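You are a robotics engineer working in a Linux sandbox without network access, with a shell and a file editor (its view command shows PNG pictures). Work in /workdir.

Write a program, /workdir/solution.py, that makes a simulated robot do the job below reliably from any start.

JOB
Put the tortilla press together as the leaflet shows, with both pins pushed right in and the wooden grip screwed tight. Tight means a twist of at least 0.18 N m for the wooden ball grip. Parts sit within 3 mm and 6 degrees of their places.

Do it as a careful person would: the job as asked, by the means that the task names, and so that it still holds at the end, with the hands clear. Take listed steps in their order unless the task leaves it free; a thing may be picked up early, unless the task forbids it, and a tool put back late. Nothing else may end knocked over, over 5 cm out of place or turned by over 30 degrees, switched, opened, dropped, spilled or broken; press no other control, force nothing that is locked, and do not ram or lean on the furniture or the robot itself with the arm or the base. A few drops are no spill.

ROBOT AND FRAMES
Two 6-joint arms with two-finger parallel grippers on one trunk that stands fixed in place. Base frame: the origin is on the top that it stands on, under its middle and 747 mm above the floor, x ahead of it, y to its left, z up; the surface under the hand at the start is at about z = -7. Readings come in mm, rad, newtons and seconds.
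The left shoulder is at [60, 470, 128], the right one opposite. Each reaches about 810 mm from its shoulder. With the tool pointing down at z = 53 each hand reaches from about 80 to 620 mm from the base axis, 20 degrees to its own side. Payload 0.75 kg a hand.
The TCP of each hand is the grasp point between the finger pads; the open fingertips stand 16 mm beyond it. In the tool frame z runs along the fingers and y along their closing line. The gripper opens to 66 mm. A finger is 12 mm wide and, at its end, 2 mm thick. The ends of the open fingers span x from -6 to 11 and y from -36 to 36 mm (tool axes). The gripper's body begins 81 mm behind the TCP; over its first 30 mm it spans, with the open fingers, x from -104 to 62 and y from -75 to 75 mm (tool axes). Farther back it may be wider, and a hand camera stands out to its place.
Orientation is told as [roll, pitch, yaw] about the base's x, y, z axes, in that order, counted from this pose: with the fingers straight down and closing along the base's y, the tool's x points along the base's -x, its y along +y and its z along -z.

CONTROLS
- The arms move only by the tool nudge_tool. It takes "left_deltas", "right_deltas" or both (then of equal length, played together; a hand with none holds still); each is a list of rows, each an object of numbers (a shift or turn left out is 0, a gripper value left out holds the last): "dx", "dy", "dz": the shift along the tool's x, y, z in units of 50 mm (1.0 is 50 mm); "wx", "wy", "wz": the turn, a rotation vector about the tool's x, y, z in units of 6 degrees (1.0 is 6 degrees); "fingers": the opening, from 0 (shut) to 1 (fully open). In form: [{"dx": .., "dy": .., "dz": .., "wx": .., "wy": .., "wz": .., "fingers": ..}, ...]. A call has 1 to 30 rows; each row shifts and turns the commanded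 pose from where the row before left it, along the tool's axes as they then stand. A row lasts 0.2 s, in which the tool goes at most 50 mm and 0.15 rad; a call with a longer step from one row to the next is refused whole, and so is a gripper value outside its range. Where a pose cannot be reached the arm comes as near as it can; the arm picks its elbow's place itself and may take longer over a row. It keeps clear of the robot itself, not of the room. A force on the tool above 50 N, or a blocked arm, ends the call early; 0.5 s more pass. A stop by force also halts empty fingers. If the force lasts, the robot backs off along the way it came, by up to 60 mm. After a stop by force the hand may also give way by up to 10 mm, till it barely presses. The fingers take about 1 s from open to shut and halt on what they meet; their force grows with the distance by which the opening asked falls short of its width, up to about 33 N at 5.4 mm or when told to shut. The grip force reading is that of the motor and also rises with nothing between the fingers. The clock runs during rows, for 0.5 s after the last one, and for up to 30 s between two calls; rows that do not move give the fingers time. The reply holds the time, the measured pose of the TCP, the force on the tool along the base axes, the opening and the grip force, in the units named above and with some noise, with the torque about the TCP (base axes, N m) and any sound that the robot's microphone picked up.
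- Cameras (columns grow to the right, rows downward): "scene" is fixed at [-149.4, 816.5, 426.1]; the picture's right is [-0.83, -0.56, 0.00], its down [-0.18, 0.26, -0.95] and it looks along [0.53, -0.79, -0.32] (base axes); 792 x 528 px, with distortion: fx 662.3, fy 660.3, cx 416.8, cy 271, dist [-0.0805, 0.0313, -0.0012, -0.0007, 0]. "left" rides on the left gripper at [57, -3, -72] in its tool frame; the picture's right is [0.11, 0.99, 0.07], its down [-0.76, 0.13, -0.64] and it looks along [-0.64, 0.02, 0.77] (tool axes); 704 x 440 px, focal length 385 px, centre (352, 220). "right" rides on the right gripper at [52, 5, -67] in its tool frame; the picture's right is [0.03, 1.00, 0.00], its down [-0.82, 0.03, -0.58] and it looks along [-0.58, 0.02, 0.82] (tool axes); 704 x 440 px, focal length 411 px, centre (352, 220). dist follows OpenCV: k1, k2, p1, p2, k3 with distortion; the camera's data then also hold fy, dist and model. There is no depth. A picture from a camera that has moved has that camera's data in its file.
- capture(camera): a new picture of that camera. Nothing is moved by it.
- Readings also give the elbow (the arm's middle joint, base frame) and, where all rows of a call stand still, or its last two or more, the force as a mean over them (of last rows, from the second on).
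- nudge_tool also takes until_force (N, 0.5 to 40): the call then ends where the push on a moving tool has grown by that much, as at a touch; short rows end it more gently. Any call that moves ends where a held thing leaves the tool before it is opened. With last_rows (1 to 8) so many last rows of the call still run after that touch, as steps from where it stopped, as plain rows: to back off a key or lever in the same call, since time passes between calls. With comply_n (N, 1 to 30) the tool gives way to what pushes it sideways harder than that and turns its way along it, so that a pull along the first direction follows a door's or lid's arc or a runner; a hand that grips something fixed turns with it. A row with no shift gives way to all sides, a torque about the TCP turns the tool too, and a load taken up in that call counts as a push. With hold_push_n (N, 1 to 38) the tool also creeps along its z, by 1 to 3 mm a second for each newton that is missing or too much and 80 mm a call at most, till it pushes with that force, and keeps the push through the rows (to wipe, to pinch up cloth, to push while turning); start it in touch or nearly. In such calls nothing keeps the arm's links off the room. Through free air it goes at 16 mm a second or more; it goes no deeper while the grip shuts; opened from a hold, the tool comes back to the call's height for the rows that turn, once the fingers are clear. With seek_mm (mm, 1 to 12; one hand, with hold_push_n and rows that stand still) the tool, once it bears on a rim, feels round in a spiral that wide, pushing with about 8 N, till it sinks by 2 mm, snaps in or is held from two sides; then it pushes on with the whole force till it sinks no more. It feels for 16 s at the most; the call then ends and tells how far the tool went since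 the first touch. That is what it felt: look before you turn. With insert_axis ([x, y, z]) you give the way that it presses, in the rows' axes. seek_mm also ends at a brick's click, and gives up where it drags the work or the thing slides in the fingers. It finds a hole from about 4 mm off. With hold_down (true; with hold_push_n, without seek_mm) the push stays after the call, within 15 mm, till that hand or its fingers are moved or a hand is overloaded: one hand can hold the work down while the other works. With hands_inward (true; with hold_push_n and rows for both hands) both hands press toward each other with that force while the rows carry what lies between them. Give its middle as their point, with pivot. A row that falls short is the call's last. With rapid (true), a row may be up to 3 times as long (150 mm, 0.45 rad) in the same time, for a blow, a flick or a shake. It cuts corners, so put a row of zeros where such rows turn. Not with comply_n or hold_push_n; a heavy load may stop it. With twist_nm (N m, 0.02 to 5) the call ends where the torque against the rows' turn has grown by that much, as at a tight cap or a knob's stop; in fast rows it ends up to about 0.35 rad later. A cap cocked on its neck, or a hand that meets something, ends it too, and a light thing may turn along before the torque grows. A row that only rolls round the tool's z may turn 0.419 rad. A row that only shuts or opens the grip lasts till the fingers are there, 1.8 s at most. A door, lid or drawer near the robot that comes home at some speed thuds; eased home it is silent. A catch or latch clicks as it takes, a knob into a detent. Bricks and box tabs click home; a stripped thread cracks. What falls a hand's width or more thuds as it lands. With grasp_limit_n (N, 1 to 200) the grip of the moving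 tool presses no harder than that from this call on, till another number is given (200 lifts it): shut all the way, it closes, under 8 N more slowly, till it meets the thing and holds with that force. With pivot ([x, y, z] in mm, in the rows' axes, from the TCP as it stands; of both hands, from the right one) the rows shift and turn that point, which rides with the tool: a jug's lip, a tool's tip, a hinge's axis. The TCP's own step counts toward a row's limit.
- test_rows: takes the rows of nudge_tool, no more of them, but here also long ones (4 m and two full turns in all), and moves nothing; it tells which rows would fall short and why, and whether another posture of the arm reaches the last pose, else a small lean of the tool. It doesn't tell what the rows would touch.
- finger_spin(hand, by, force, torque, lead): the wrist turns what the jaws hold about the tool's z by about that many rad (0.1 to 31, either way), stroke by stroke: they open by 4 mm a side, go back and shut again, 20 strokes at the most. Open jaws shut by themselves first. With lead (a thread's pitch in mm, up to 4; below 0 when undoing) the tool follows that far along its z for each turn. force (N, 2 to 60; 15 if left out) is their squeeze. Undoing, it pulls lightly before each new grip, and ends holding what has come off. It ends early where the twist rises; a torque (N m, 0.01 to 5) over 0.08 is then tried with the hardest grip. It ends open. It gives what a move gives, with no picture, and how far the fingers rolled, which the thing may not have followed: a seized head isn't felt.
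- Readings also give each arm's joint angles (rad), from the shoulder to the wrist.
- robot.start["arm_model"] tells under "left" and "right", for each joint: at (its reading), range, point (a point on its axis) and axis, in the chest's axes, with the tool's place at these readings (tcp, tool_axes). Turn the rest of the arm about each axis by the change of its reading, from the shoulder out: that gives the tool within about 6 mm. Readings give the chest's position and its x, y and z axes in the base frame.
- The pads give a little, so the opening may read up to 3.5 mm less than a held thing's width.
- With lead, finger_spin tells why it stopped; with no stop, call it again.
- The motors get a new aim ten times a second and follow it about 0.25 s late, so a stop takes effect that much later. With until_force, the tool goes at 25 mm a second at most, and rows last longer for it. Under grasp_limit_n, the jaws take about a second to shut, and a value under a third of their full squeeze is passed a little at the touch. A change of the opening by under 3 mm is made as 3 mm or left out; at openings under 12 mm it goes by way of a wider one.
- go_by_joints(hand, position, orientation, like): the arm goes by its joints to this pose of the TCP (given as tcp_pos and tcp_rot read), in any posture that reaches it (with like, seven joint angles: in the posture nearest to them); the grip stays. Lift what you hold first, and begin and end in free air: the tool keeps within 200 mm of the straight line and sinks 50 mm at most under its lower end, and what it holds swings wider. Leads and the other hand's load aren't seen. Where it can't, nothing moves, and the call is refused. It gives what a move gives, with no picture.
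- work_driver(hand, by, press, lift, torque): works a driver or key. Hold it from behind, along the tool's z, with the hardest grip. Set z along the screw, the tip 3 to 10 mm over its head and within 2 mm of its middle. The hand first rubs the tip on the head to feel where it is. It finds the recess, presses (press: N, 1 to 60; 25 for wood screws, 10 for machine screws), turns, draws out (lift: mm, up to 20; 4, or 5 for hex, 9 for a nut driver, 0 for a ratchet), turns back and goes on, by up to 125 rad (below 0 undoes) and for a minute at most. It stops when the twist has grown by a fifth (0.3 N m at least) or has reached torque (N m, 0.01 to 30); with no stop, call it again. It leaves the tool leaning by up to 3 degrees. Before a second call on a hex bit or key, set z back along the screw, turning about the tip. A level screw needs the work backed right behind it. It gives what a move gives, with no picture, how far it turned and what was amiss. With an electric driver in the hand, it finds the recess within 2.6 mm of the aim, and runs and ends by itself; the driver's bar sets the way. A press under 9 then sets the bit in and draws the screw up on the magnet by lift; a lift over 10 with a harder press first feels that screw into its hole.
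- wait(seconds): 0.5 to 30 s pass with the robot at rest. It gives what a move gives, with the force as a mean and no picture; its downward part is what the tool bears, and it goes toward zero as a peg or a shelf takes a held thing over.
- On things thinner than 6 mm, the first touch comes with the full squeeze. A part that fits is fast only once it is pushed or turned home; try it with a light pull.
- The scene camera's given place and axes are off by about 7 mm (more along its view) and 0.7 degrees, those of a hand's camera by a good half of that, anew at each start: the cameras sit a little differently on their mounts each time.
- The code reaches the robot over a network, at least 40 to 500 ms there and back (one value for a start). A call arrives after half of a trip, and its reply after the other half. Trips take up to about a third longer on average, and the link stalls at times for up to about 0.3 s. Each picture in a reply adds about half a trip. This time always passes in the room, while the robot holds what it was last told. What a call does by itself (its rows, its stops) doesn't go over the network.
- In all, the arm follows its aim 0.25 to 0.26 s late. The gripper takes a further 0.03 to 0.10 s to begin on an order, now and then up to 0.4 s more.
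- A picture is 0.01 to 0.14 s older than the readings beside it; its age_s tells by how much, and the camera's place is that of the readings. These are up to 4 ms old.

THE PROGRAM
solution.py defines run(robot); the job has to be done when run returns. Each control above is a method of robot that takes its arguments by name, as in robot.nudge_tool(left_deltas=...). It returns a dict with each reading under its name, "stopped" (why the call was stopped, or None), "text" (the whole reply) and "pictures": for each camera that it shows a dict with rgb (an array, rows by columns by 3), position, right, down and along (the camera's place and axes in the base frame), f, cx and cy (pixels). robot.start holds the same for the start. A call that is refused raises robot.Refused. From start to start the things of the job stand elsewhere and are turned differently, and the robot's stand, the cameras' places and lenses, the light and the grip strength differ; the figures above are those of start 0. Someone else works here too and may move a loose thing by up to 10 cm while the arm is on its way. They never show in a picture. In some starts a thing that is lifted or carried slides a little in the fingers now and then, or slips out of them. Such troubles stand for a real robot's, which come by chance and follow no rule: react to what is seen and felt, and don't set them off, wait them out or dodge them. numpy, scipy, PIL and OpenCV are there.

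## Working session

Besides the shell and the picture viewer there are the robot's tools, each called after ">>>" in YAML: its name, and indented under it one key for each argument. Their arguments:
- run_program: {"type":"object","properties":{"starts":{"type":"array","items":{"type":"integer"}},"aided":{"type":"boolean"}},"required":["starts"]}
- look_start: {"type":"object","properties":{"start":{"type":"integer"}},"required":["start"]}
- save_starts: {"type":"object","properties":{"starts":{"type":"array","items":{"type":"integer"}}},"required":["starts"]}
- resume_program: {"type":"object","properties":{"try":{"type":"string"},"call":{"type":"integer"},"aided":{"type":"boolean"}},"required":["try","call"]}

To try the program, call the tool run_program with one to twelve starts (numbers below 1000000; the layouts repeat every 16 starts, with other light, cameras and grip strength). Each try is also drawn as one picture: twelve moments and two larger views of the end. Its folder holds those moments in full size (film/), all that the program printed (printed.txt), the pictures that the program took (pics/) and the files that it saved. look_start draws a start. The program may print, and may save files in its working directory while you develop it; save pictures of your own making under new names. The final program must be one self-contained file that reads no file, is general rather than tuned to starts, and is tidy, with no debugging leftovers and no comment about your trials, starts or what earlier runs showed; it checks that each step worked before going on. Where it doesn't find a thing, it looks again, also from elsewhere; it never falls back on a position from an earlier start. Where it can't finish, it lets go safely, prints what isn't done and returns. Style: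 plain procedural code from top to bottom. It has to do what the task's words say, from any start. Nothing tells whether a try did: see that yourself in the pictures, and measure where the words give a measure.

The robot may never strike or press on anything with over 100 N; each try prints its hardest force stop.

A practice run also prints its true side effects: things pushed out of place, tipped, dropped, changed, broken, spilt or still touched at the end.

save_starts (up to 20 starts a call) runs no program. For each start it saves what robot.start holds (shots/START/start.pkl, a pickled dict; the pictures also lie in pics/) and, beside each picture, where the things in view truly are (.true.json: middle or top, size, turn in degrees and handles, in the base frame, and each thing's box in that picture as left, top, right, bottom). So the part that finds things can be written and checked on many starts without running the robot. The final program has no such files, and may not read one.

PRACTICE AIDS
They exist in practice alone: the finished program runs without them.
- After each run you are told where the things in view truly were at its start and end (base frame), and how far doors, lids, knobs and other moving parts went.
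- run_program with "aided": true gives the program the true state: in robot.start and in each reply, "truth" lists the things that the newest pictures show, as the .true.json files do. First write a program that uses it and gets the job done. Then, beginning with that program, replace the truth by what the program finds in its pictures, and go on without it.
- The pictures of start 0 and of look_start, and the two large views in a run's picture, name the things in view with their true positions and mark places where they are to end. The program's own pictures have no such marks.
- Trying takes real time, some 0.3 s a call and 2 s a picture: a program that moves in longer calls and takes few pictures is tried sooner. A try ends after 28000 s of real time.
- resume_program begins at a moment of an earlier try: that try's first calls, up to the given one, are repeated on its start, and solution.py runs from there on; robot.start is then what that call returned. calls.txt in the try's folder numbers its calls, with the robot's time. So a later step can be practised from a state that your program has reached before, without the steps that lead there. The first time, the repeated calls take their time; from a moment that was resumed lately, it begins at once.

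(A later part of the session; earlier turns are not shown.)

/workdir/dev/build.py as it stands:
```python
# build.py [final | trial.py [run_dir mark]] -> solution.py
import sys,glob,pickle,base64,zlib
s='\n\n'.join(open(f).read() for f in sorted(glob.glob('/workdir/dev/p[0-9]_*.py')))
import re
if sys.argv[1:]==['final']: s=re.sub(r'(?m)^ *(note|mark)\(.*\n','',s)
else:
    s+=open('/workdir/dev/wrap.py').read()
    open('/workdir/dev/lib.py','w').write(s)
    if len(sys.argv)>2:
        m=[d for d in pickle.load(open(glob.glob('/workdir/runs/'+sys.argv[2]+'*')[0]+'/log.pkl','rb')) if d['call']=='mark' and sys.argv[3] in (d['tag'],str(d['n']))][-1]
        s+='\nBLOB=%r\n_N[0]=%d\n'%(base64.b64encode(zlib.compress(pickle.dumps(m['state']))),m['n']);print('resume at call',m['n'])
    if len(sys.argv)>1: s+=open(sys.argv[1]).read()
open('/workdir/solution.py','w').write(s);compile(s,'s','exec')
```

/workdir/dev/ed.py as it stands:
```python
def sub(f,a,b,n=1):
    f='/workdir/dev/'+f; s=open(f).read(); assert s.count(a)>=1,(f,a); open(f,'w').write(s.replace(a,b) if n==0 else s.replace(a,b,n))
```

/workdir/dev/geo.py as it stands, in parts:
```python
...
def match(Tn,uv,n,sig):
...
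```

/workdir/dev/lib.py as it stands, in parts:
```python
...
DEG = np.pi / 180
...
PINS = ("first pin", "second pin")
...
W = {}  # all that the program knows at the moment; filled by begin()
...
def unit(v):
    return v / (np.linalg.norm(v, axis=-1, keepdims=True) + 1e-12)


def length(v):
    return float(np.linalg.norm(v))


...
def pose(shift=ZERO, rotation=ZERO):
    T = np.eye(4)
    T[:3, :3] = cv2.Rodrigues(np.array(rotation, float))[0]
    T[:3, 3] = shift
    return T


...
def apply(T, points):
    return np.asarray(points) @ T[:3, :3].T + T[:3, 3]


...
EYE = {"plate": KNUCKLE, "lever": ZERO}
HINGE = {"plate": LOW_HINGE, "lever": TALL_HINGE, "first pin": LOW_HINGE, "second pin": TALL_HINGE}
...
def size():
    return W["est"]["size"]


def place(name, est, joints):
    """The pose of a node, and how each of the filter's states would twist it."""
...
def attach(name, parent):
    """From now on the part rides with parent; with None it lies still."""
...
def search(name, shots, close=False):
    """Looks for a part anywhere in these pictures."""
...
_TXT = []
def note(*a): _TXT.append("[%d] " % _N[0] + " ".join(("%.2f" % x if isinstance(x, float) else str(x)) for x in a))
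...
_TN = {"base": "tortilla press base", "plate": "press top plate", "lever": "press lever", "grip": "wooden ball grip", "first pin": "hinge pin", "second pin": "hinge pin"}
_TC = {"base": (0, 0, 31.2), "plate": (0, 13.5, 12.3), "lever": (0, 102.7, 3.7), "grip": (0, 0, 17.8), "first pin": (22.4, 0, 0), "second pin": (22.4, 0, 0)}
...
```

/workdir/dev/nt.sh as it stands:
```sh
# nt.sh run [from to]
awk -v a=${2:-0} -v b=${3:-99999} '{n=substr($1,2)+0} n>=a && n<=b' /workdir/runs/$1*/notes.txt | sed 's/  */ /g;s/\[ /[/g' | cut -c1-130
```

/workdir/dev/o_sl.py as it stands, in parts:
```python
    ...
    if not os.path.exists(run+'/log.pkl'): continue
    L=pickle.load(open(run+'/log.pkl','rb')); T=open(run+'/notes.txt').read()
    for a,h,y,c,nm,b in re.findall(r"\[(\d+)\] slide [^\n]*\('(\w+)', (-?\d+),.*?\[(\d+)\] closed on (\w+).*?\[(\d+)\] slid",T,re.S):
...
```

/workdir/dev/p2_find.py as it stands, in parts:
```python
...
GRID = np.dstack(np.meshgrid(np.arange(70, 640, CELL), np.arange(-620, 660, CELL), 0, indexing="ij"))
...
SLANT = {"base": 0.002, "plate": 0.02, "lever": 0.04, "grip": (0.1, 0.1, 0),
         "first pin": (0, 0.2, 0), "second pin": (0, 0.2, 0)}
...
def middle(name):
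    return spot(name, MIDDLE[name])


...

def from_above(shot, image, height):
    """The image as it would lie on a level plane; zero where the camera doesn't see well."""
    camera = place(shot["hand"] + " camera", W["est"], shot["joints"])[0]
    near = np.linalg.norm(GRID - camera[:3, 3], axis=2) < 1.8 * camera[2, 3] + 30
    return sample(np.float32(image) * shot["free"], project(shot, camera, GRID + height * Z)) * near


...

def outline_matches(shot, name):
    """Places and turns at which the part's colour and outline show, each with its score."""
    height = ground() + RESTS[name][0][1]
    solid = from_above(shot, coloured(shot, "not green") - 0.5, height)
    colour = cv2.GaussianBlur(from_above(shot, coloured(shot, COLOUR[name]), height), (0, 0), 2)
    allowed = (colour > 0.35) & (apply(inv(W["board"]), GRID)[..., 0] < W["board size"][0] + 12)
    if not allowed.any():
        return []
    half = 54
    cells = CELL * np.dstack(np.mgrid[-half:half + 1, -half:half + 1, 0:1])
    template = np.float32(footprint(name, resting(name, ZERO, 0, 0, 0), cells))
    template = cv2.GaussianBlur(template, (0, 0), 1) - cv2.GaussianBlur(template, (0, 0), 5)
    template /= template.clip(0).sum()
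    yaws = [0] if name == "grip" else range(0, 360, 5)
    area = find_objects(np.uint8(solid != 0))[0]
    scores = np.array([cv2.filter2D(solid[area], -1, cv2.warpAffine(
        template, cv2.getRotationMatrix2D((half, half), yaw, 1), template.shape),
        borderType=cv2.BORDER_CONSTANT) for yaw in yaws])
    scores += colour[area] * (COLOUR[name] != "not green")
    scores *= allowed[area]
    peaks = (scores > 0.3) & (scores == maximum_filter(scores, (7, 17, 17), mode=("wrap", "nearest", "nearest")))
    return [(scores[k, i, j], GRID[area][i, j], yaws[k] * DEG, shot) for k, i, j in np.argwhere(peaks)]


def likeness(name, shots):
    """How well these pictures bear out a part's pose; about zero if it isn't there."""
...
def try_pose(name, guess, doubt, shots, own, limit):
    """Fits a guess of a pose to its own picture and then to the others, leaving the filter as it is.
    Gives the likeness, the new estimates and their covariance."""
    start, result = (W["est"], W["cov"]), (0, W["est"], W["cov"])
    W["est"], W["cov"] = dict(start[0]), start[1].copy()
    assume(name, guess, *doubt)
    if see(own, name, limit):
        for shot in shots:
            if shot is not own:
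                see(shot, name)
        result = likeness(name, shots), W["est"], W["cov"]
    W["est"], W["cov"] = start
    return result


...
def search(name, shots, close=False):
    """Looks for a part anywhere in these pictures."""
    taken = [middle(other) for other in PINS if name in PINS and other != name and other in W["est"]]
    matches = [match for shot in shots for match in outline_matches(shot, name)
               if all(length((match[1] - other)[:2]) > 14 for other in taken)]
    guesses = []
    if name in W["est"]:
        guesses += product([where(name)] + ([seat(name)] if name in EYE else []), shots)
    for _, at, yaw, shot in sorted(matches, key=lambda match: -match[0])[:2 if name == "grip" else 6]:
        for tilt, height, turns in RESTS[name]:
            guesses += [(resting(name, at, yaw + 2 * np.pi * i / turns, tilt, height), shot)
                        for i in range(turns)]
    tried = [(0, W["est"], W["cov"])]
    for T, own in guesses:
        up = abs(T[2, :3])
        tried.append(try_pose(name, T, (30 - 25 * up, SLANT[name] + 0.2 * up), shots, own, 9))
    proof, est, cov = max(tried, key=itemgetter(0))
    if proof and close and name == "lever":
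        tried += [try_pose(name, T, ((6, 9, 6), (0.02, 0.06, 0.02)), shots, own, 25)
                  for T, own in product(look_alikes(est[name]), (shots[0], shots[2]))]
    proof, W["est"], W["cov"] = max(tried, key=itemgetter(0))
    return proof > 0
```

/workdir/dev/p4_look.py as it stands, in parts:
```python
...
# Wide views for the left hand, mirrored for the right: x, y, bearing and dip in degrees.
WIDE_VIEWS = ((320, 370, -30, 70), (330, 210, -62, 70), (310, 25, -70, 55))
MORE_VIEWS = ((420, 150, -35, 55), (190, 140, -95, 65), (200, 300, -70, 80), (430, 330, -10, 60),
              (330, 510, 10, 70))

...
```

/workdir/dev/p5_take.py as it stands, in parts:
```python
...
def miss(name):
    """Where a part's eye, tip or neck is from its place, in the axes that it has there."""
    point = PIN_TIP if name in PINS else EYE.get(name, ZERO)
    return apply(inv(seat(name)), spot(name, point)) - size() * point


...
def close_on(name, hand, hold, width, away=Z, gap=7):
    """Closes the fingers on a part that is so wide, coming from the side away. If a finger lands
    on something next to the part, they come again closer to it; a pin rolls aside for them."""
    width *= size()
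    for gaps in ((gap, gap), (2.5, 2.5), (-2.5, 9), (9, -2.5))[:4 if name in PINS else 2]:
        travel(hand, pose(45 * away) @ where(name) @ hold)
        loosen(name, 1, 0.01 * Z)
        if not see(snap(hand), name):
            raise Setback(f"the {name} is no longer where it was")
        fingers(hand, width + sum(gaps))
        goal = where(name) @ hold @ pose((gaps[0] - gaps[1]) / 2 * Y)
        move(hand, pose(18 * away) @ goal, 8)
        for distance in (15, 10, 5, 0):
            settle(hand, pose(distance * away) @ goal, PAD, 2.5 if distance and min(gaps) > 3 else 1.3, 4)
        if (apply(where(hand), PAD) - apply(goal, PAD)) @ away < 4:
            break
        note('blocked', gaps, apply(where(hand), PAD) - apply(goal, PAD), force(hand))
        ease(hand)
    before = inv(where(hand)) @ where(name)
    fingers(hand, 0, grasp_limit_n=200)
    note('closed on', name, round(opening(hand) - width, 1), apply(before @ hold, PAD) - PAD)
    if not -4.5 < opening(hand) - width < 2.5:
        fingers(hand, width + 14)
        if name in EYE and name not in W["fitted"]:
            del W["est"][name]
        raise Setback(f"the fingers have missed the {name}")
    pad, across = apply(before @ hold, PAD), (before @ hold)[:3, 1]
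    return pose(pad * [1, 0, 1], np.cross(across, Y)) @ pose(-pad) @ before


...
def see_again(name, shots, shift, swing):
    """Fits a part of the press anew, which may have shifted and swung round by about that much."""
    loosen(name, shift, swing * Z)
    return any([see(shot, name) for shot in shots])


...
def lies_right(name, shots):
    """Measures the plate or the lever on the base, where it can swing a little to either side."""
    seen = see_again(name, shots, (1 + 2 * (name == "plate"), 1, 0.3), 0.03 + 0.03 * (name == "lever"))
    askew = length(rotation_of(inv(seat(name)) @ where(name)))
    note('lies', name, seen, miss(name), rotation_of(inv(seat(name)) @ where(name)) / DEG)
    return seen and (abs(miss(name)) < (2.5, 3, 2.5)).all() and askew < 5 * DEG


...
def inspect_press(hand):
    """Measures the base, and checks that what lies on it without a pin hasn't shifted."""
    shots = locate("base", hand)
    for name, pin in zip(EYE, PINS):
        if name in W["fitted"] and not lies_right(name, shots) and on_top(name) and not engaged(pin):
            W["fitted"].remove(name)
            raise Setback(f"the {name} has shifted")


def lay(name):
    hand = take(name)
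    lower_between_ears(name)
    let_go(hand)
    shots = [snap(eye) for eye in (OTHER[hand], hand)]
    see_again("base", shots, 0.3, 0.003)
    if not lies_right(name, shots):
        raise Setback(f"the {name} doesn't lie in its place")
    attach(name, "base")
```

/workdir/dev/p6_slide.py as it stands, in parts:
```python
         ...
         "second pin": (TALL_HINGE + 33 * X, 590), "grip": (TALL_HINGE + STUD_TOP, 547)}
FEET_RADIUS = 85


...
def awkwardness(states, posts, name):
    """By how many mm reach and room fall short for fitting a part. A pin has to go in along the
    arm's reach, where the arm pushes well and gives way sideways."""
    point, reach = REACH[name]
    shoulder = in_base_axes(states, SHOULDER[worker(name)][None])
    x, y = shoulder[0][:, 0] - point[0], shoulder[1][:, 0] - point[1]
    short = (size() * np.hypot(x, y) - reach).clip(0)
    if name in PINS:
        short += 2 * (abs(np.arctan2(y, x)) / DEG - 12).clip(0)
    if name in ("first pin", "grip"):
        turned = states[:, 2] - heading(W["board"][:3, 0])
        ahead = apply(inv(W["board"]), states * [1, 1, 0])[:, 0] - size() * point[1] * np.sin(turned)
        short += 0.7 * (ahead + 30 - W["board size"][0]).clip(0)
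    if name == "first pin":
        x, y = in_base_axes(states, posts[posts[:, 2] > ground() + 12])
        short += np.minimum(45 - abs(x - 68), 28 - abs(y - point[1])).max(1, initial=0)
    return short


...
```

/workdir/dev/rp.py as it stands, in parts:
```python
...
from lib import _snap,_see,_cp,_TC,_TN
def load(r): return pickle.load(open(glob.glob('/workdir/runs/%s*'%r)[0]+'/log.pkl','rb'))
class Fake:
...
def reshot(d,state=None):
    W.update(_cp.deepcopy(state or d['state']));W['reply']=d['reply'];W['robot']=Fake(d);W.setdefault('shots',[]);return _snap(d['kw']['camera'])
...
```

```bash
cd /workdir/dev; cat o_rel.py; cat > o_pl.py <<'EOF'
from rp import *
# measured against true side offset of plate and lever at every inspection
def side(t,b): a=b['yaw']*DEG; d=np.subtract(t['centre'],b['centre']); return d[0]*np.cos(a)+d[1]*np.sin(a)
for run in sorted(sum([glob.glob('/workdir/runs/%s*'%a) for a in sys.argv[2:]],[])):
    if not os.path.exists(run+'/log.pkl'): continue
    L=pickle.load(open(run+'/log.pkl','rb')); name=sys.argv[1]; out=[]
    for d in L:
        if d['call']=='capture' and 'lever' in d['state']['fitted']:
            T={t['name']:t for t in d.get('truth') or []}
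            for f in d['fits']:
                if f['name']==name and f['parent'].get(name)=='base' and _TN[name] in T and _TN['base'] in T:
                    out.append('%d:%.1f/%.1f%s'%(d['n'],apply(f['est'][name],_TC[name])[0],side(T[_TN[name]],T[_TN['base']]),'' if f['ok'] else 'x'))
    print(run[-2:],' '.join(out[-6:]))
EOF
python3 o_pl.py plate 039 040 041; python3 rp.py 1 041_start79:476-479,571-574
```

```text
from rp import *
def rel(d,part):
    T={t['name']:t for t in d.get('truth') or []}
    if _TN[part] not in T or _TN['base'] not in T: return None
    b,p=T[_TN['base']],T[_TN[part]];s=b['size'][1]/223.6
    B=pose(b['centre'],b['yaw']*DEG*Z)@pose(-s*np.array(_TC['base']))
    return np.r_[apply(inv(B),p['centre'])-s*(HINGE[part]-EYE[part]+_TC[part]),p['yaw']-b['yaw']]
if __name__=='__main__':
    L=load(sys.argv[1]);a,b=map(int,sys.argv[3].split('-'))
    for d in L:
        if d['call']=='capture' and a<=d['n']<=b and rel(d,sys.argv[2]) is not None: print(d['n'],rel(d,sys.argv[2]),end='; ')
    print()
48 480:2.5/2.9 482:3.0/2.9 505:0.1/-0.2 507:0.2/-0.2 524:0.2/-0.2 526:0.1/-0.2
49 469:2.1/1.5 594:2.6/2.7 596:2.7/2.7 600:3.1/2.7 622:0.1/-0.3 624:0.2/-0.3
53 959:4.6/4.1 961:4.9/4.1 979:0.9/0.1 981:0.4/0.1 1001:0.7/0.1 1003:0.4/0.1
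55 473:-1.2/-1.9 617:-1.0/-1.0 619:-1.2/-1.0 621:-1.5/-1.0 640:0.6/0.3 642:0.6/0.3
56 539:-0.7/-1.1 541:-0.8/-1.1 561:-0.9/-1.1 563:-0.9/-1.1 580:-1.0/-1.1 582:-0.9/-1.1
58 415:1.3/0.7 518:1.6/0.7 520:1.6/0.7 522:2.6/0.7 541:1.1/-0.3 543:0.4/-0.3
59 488:-1.2/-1.3 490:-1.0/-1.3 512:-1.2/-1.3 514:-0.9/-1.3 535:-1.0/-1.3 537:-0.9/-1.3
60 349:-0.3/-0.3 351:-0.5/-0.3 445:0.2/-0.3 447:0.8/-0.3 470:0.5/-0.3 472:0.6/-0.3
63 497:0.6/0.5 499:0.8/0.5 511:0.8/0.5 513:1.0/0.5 539:0.1/-0.5 541:0.2/-0.5
50 313:-2.7/-2.2 416:-1.5/-2.2 418:-1.6/-2.2 420:-1.2/-2.2 435:-0.7/-1.2 437:-0.7/-1.2
57 402:1.2/0.9 404:1.1/0.9 536:1.2/0.9 538:1.2/0.9
62 406:-0.8/-1.3 408:-0.7/-1.3 558:-0.1/-1.3 560:-0.3/-1.3 579:-0.1/-1.3 581:-0.4/-1.3
64 535:-0.2/-0.7 537:-0.2/-0.7 566:-0.4/-1.0 568:-0.5/-1.0 586:0.1/-1.0 588:-0.4/-1.0
65 601:-0.2/-0.4 603:-0.1/-0.4 626:0.1/-0.4 628:0.1/-0.4 651:-0.2/-0.4 653:-0.1/-0.4
66 405:2.3/2.4 407:2.4/2.4 516:0.8/0.5 518:0.8/0.5 536:1.2/0.5 538:1.1/0.5
67 300:1.2/1.1 412:1.6/1.1 414:1.4/1.1 416:1.5/1.1 438:0.7/0.1 440:0.4/0.1
68 344:-3.7/-3.8 447:-3.0/-3.8 449:-3.0/-3.8 451:-3.6/-3.8 473:0.3/0.2 475:0.3/0.2
69 311:-0.0/-0.2 313:-0.2/-0.2 414:0.2/-0.2 416:0.1/-0.2 440:0.5/-0.2 442:0.2/-0.2
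70 515:2.4/2.0 595:2.5/2.0 597:2.4/2.0 600:2.4/2.0 616:0.1/0.0 618:0.3/0.0
71 289:-1.2/-1.4 291:-1.2/-1.4 426:-1.2/-1.4 428:-1.2/-1.4 448:-0.9/-1.4 450:-1.0/-1.4
72 411:-0.6/0.2 413:-1.0/0.2 514:-0.5/0.2 516:-0.5/0.2
73 550:0.5/1.3 552:0.2/1.3 659:1.7/1.3 661:1.3/1.3 681:1.5/1.3 683:1.4/1.3
74 456:2.4/1.7 568:2.4/2.7 570:2.3/2.7 572:1.7/2.7 589:1.3/1.7 591:1.3/1.7
75 408:1.5/2.1 529:1.4/1.2 531:1.6/1.2 533:1.9/1.2 552:0.5/0.3 554:0.6/0.3
76 344:-0.3/0.0 346:-0.4/0.0 441:1.2/0.0 443:0.8/0.0 462:0.4/0.0 464:0.2/0.0
77 693:2.0/2.3 697:2.7/2.3 699:2.5/2.3 701:2.5/2.3 717:0.9/0.3 719:0.9/0.3
78 411:-2.3/-2.7 549:-1.8/-1.7 551:-1.8/-1.7 553:-2.0/-1.7 571:0.1/-0.8 573:-0.2/-0.8
79 477:6.6/5.1 479:6.3/5.1 572:-0.3/-4.4 574:-0.7/-4.4
80 600:5.5/5.1 602:5.8/5.1 620:-0.2/-0.7 622:-0.4/-0.7 641:-0.2/-0.7 643:-0.4/-0.7
81 448:0.3/1.3 450:0.3/1.3 554:1.1/1.3 556:1.2/1.3 579:1.0/1.3 581:1.3/1.3
82 1102:-4.7/-4.9 1104:-4.8/-4.9 1151:-4.3/-5.4 1153:-4.2/-5.4 1225:-4.7/-5.4 1227:-4.8/-5.4
83 435:2.5/1.9 525:2.6/1.9 527:2.5/1.9 529:2.9/1.9 546:0.5/-0.0 548:0.3/-0.0
84 370:0.2/0.9 372:-0.1/0.9 510:0.4/0.9 512:0.5/0.9 533:0.5/0.9 535:0.6/0.9
```

View /tmp/m.png

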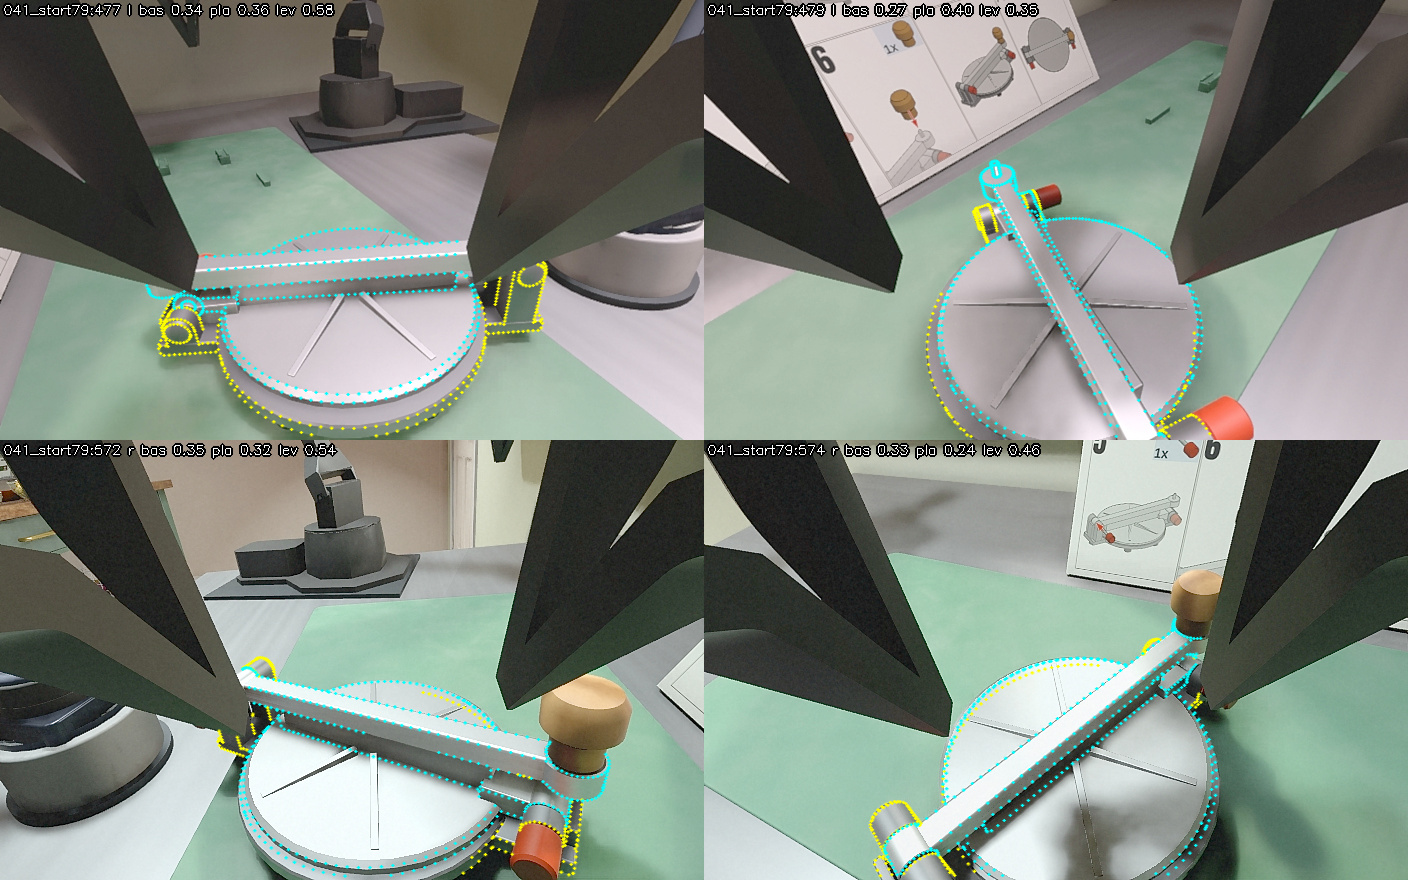

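```bash
cd /workdir/dev; python3 rp.py 0.5 041_start82:248-268
```

```text
(no output)
```

View /tmp/m.png

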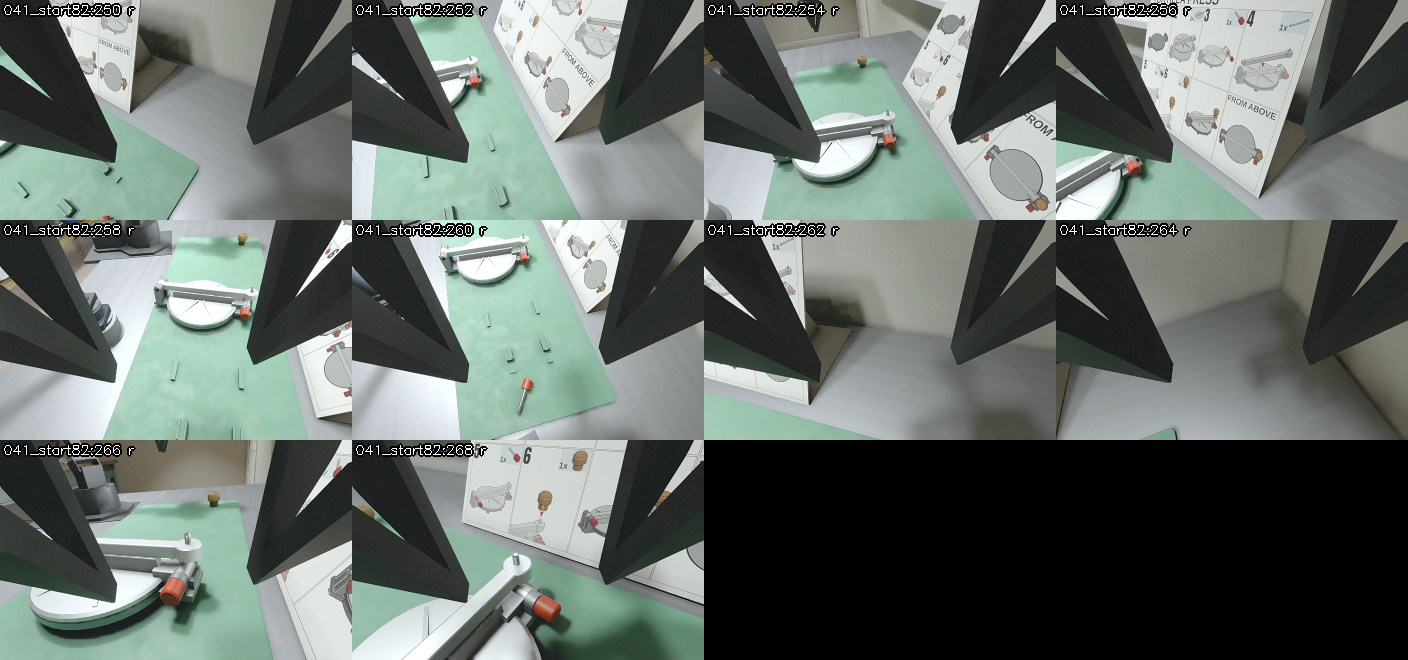

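```bash
cd /workdir/dev; cat > /tmp/e.py <<'EOF'
import sys; sys.path.insert(0,'/workdir/dev')
from ed import sub
sub('p4_look.py','''WIDE_VIEWS = ((320, 370, -30, 70), (330, 210, -62, 70), (310, 25, -70, 55))
MORE_VIEWS = ((420, 150, -35, 55), (190, 140, -95, 65), (200, 300, -70, 80), (430, 330, -10, 60),
              (330, 510, 10, 70))''','''WIDE_VIEWS = ((320, 370, -30, 70), (200, 300, -70, 80), (330, 210, -62, 70), (310, 25, -70, 55))
MORE_VIEWS = ((420, 150, -35, 55), (190, 140, -95, 65), (170, 330, -90, 80), (430, 330, -10, 60),
              (330, 510, 10, 70))''')
sub('p2_find.py','''def from_above(shot, image, height):
    """The image as it would lie on a level plane; zero where the camera doesn't see well."""
    camera = place(shot["hand"] + " camera", W["est"], shot["joints"])[0]
''','''def camera_of(shot):
    return place(shot["hand"] + " camera", W["est"], shot["joints"])[0]


def from_above(shot, image, height):
    """The image as it would lie on a level plane; zero where the camera doesn't see well."""
    camera = camera_of(shot)
''')
sub('p2_find.py','''def outline_matches(shot, name):''','''def twins(name):
    """The known parts that look just like this one."""
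    return [other for other in PINS if name in PINS and other != name and other in W["est"]]


def outline_matches(shot, name):''')
sub('p2_find.py','''    if not allowed.any():
''','''    eye = camera_of(shot)[:3, 3]
    for twin in twins(name):
        allowed &= np.linalg.norm(np.cross(unit(GRID + height * Z - eye), middle(twin) - eye), axis=2) > 14
    if not allowed.any():
''')
sub('p2_find.py','''        result = likeness(name, shots), W["est"], W["cov"]
''','''        if all(length(middle(name) - middle(twin)) > 12 for twin in twins(name)):
            result = likeness(name, shots), W["est"], W["cov"]
''')
sub('p2_find.py','''    taken = [middle(other) for other in PINS if name in PINS and other != name and other in W["est"]]
    matches = [match for shot in shots for match in outline_matches(shot, name)
               if all(length((match[1] - other)[:2]) > 14 for other in taken)]
    guesses = []
    if name in W["est"]:
''','''    matches, guesses = [match for shot in shots for match in outline_matches(shot, name)], []
    if name in W["est"]:
        attach(name, None)
''')
sub('p5_take.py','''    seen = see_again(name, shots, (1 + 2 * (name == "plate"), 1, 0.3), 0.03 + 0.03 * (name == "lever"))
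''','''    attach(name, "base")
    guesses = [W["est"][name]] + [pose(size() * HINGE[name], swing * DEG * Z) @ pose(-size() * EYE[name])
                                  for swing in (-5, -2.5, 0, 2.5, 5)]
    doubt = (1.5, 1.5, 0.5), (0.005, SLANT[name] / 2, 0.025), "base"
    proof, W["est"], W["cov"] = max((try_pose(name, T, doubt, shots, own, 25)
                                     for T, own in product(guesses, shots)), key=itemgetter(0))
''')
sub('p5_take.py',"note('lies', name, seen,","note('lies', name, round(proof),")
sub('p5_take.py',"    return seen and (abs(miss(name)) <","    return proof > 0 and (abs(miss(name)) <")
sub('p5_take.py','''doesn't lie in its place")
    attach(name, "base")
''','''doesn't lie in its place")
''')
sub('p6_slide.py','''    short = (size() * np.hypot(x, y) - reach).clip(0)
''','''    short = (size() * np.hypot(x, y) - reach).clip(0)
    short += (NEAREST - states[:, 0] + size() * point[1] * np.sin(states[:, 2])).clip(0)
''')
sub('p6_slide.py','''FEET_RADIUS = 85
''','''NEAREST = 120  # a hand has room to work from this far ahead of the trunk
FEET_RADIUS = 85
''')
sub('p5_take.py','((gap, gap), (2.5, 2.5),','((gap, gap), (gap - 4.5, gap - 4.5),')
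EOF
python3 /tmp/e.py; python3 build.py; cat o_sur.py; cat > o_lie.py <<'EOF'
from rp import *
import time
def side(t,b): a=b['yaw']*DEG; d=np.subtract(t['centre'],b['centre']); return d[0]*np.cos(a)+d[1]*np.sin(a)
for run in sorted(sum([glob.glob('/workdir/runs/%s*'%a) for a in sys.argv[1:]],[])):
    if not os.path.exists(run+'/log.pkl'): continue
    L=pickle.load(open(run+'/log.pkl','rb')); caps=[d for d in L if d['call']=='capture']
    for line in open(run+'/notes.txt'):
        w=line.split()
        if w[1]!='lies': continue
        n=int(w[0][1:-1]); name=w[2]; ds=[d for d in caps if d['n']<=n][-2:]
        fs=[f for f in ds[0]['fits'] if f['name']==name]
        if not fs: continue
        st=fs[-1]['before']; shots=[reshot(d,{**st,'joints':d['state']['joints']}) for d in ds]
        T={t['name']:t for d in ds for t in d.get('truth') or []}
        if _TN[name] not in T: continue
        t0=time.time(); ok=lies_right(name,shots); tr=side(T[_TN[name]],T[_TN['base']])
        print(run[-2:],n,name,ok,'err %.1f'%(apply(W['est'][name],_TC[name])[0]-tr),'%.1fs'%(time.time()-t0),'| new',' '.join(lib._TXT[-1].split()[3:]),'| old',' '.join(w[3:]),flush=True)
EOF
(python3 o_lie.py 041_start7 > /tmp/a.txt & python3 o_lie.py 041_start8 > /tmp/b.txt; wait); cat /tmp/a.txt /tmp/b.txt > /tmp/c.txt; wc -l /tmp/c.txt; awk '$4=="False" || $6>1.3 || $6<-1.3 || $10<12' /tmp/c.txt | cut -c1-150
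```

```text
import os;os.environ["OMP_NUM_THREADS"]=os.environ["OPENBLAS_NUM_THREADS"]="1"
import sys,glob,pickle,importlib.util
spec=importlib.util.spec_from_file_location('l',sys.argv[1]); lib=importlib.util.module_from_spec(spec); spec.loader.exec_module(lib)
globals().update({k:v for k,v in vars(lib).items() if not k.startswith('__')}); cv2.setNumThreads(1)
lib.snap=_snap; lib.see=_see
for run in sorted(sum([glob.glob('/workdir/runs/%s*'%a) for a in sys.argv[2:]],[])):
    if not os.path.exists(run+'/log.pkl'): continue
    L=pickle.load(open(run+'/log.pkl','rb')); st=L[0]['start']
    calls=[d for d in L if d['call']=='capture'][:14]
    class R:
        start=st; i=0; Refused=KeyError; truth=st['truth']
        def nudge_tool(s,**k): return W['reply']
        def capture(s,camera):
            d=calls[s.i]; s.i+=1; assert d['kw']['camera']==camera; read(d['reply']); return {'pictures':{camera:{**d['picture'],'rgb':cv2.imdecode(d['picture']['rgb'],1)}}}
    W.clear(); begin(R())
    try: survey()
    except Exception as e: print('ERR',repr(e))
    print(run[-11:],' '.join('%s %s'%(n[:3],'%4.1f'%length(truth(n)['centre']-spot(n,_TC[n])) if n in W['est'] and truth(n) else ' -- ') for n in PARTS),flush=True)
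164 /tmp/c.txt
73 552 plate False err -1.5 1.3s | new 24 [-6.4 0.6 0.8] [0. 0.1 4.3] | old True [-2.1 0.7 1.2] [ 0.2 -0.2 1.6]
73 552 lever False err -0.4 1.2s | new 30 [-0.5 -0.3 0.2] [-0.1 -1.9 5. ] | old True [ 1. -0.9 -0.3] [0. 3.5 5.6]
73 661 lever False err -0.0 1.0s | new 29 [-0.4 -0. -0. ] [-0.1 0.1 5.5] | old True [-0.6 0.2 -0. ] [-0.2 3.2 5.4]
74 456 lever False err 0.6 1.3s | new 23 [-0.9 -1. -0.2] [-0.2 1.3 4.9] | old True [-1.1 -1.1 -0.5] [-0. 1.8 4.8]
74 570 lever False err -0.1 1.1s | new 24 [-1.3 -0.2 -0.4] [0. 2.6 5.1] | old True [-1.2 -0.2 -0.6] [0.2 1. 5.1]
77 546 lever False err -0.2 1.3s | new 27 [-0.3 -0.2 0. ] [-0. -1.3 5. ] | old True [-0.3 -0.4 -0.1] [ 0.1 -1.9 5. ]
78 287 lever True err -2.3 1.0s | new 16 [-0.7 0.3 0. ] [0.3 0.1 0.4] | old True [-0.7 0.3 -0.1] [0.9 0.2 0.5]
78 551 lever False err -0.2 0.9s | new 29 [-0. -0.2 0.1] [ 0.2 -0.3 -5.4] | old True [-0.1 -0.3 -0. ] [ 0.3 -0.7 -5.4]
80 275 lever True err -0.1 0.9s | new 10 [ 0.5 1.8 -0.2] [ 0. -1.2 -0.5] | old True [0. 3.7 1.1] [ 1.2 -0.8 -0. ]
80 333 lever True err 0.7 0.9s | new 11 [-0.4 -0.4 0. ] [ 0. -0.3 -0.2] | old True [-0.9 -0. 0.3] [0.9 0.6 0.2]
82 315 lever False err -0.4 1.0s | new 32 [0.1 3.8 0.7] [-0.1 -2.1 -8. ] | old True [0.6 1.3 0. ] [ 0.2 2.4 -3.8]
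82 558 lever False err -1.6 1.3s | new 19 [ 0.8 -1.2 0.4] [-0.8 2.2 -7.6] | old True [1.6 0.7 0.1] [-1.2 0.6 -7.5]
83 435 lever False err 0.9 1.1s | new 34 [-0.1 -0.4 -0.3] [ 0. -1.2 5. ] | old True [-0.6 -0.6 -0.9] [ 0.2 -0.3 4.8]
```

```bash
cd /workdir/dev; grep "^79" /tmp/c.txt | cut -c1-150 | tail -4; awk '{n[$3]++; s[$3]+=$6; q[$3]+=$6*$6} END{for(k in n) print k,n[k],s[k]/n[k],sqrt(q[k]/n[k])}' /tmp/c.txt
cat > /tmp/e.py <<'EOF'
import sys; sys.path.insert(0,'/workdir/dev')
from ed import sub
sub('p5_take.py','''    for name, pin in zip(EYE, PINS):
        if name in W["fitted"] and not lies_right''','''    for name, pin in (("lever", "second pin"), ("plate", "first pin")):
        if name in W["fitted"] and not lies_right''')
sub('p5_take.py','(0.005, SLANT[name] / 2, 0.025)','(0.005, SLANT[name] / 2, 0.018)')
EOF
python3 /tmp/e.py; python3 build.py; cat > o_twin.py <<'EOF'
from rp import *
L=load('041_start82'); caps={d['n']:d for d in L if d['call']=='capture'}
for ns in ((250,252,254),(256,258,260,262,264),(250,260,252,254),(266,268)):
    shots=[reshot(caps[n]) for n in ns]
    print(ns,search('second pin',shots,len(ns)==2), 'second pin' in W['est'] and middle('second pin'))
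EOF
python3 o_twin.py; grep -n "max(" p5_take.py | head; sh nt.sh 041_start81 | grep -B12 -A1 setback;  sh nt.sh 041_start79 | grep -B8 -A1 "setback\|force"
```

```text
79 479 plate True err 0.1 1.3s | new 32 [-0.6 -0.1 0.4] [0.1 0.5 4.1] | old True [7.7 0.2 1. ] [ 0.3 -0.1 -1. ]
79 479 lever True err 0.0 1.1s | new 26 [ 0.2 -0.9 -0.1] [ 0.1 -1.3 0.7] | old True [-0.1 -0.7 -0. ] [ 0.1 -1.1 0.6]
79 574 plate True err 0.8 1.3s | new 36 [0.7 0.3 0.9] [ 0.1 -0.1 -3. ] | old True [0.7 0.5 1.3] [ 0.3 0.1 -1. ]
79 574 lever True err 0.8 1.1s | new 35 [-0.6 0. -0.2] [ 0.4 -1. -0.6] | old True [-0.7 0.4 -0.1] [ 0.2 1.6 -0.4]
plate 93 0.0913978 0.525173
lever 71 -0.194366 0.597884
(250, 252, 254) False False
(256, 258, 260, 262, 264) True [ 192.1 -286.4   18.3]
(250, 260, 252, 254) True [ 191.7 -285.1   19.1]
(266, 268) False [330.5  15.6  24.1]
61:    return (30 * max(0, 0.15 - joint_margin(hand, tool, raised(tool, 40)))
62:            + 0.2 * max(0, 12 - room_for(hand, tool, width))
63:            + 0.4 * max(0, 3 - gap_to(posts, *arm_balls(hand, tool, width)))
154:    _, goal, hold = max(plans, key=itemgetter(0))
270:    proof, W["est"], W["cov"] = max((try_pose(name, T, doubt, shots, own, 25)
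[384] entered [4.6 0. 0.6]
[386] push [-37.5 0.1 0.1] 10 [307.3 70.8 -96.2]
[388] push [-34.6 0.1 0.1] 9 [307.2 70.7 -96.2]
[390] push [-28.8 0. 0.2] 10 [307.2 70.7 -96.3]
[392] push [-25.3 0.1 0.1] 10 [307.2 71. -96.4]
[394] push [-18.9 -0. 0. ] 10 [307. 70.8 -96.2]
[396] push [-13.6 -0. 0.1] 11 [307.3 71.1 -96.2]
[398] push [-6.7 -0. -0. ] 11 [307.2 71.1 -96.2]
[400] push [-0.7 0.1 0. ] 12 [307. 71.2 -96.3]
[402] push [-0.5 0.1 -0. ] 7 [307.9 74.5 -96.5]
[408] checked second pin [-2.3 -0.2 0. ]
[410] checked second pin [-2.3 -0.3 0.2]
[410] == setback t=615
[419] located base True [1.3 0.1 -0.1] [-0. -0. 1.] [0.39, 0.29]
[258] push [-32.3 -0.3 -0. ] 22 [204. 0.8 -105.1]
[260] push [-29.4 -0.3 -0. ] 22 [204.4 1. -105.2]
[262] push [-23.7 -0.2 -0. ] 23 [204.2 0.9 -105.2]
[264] push [-18.7 -0.3 -0.1] 23 [204. 0.8 -105.1]
[266] push [-10.6 -0.1 -0.1] 26 [204.2 1. -105. ]
[268] push [-5.1 -0.1 -0.2] 28 [204.3 0.7 -105. ]
[270] push [-4.8 -0.3 -0.3] 31 [205.3 0.6 -104.1]
[272] push [-4.8 -0.2 -0.3] 34 [206.4 0.6 -103.6]
[273] ! stopped in row 2 (left hand): the force on the tool passed its limit at 57 N (the readings are from after the stop); the c
[274] push [-4.7 -0.2 -0.2] -2 [207.7 0. -102.3]
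[283] checked first pin [-5.2 0.4 0.1]
[285] checked first pin [-5.2 0.2 0. ]
[285] == setback t=503
[294] located base True [0.2 -0.5 -0. ] [0. 0. 1.] [0.44, 0.43]
```

```bash
cd /workdir/dev; cp p*.py ../old/
```

```text
(no output)
```

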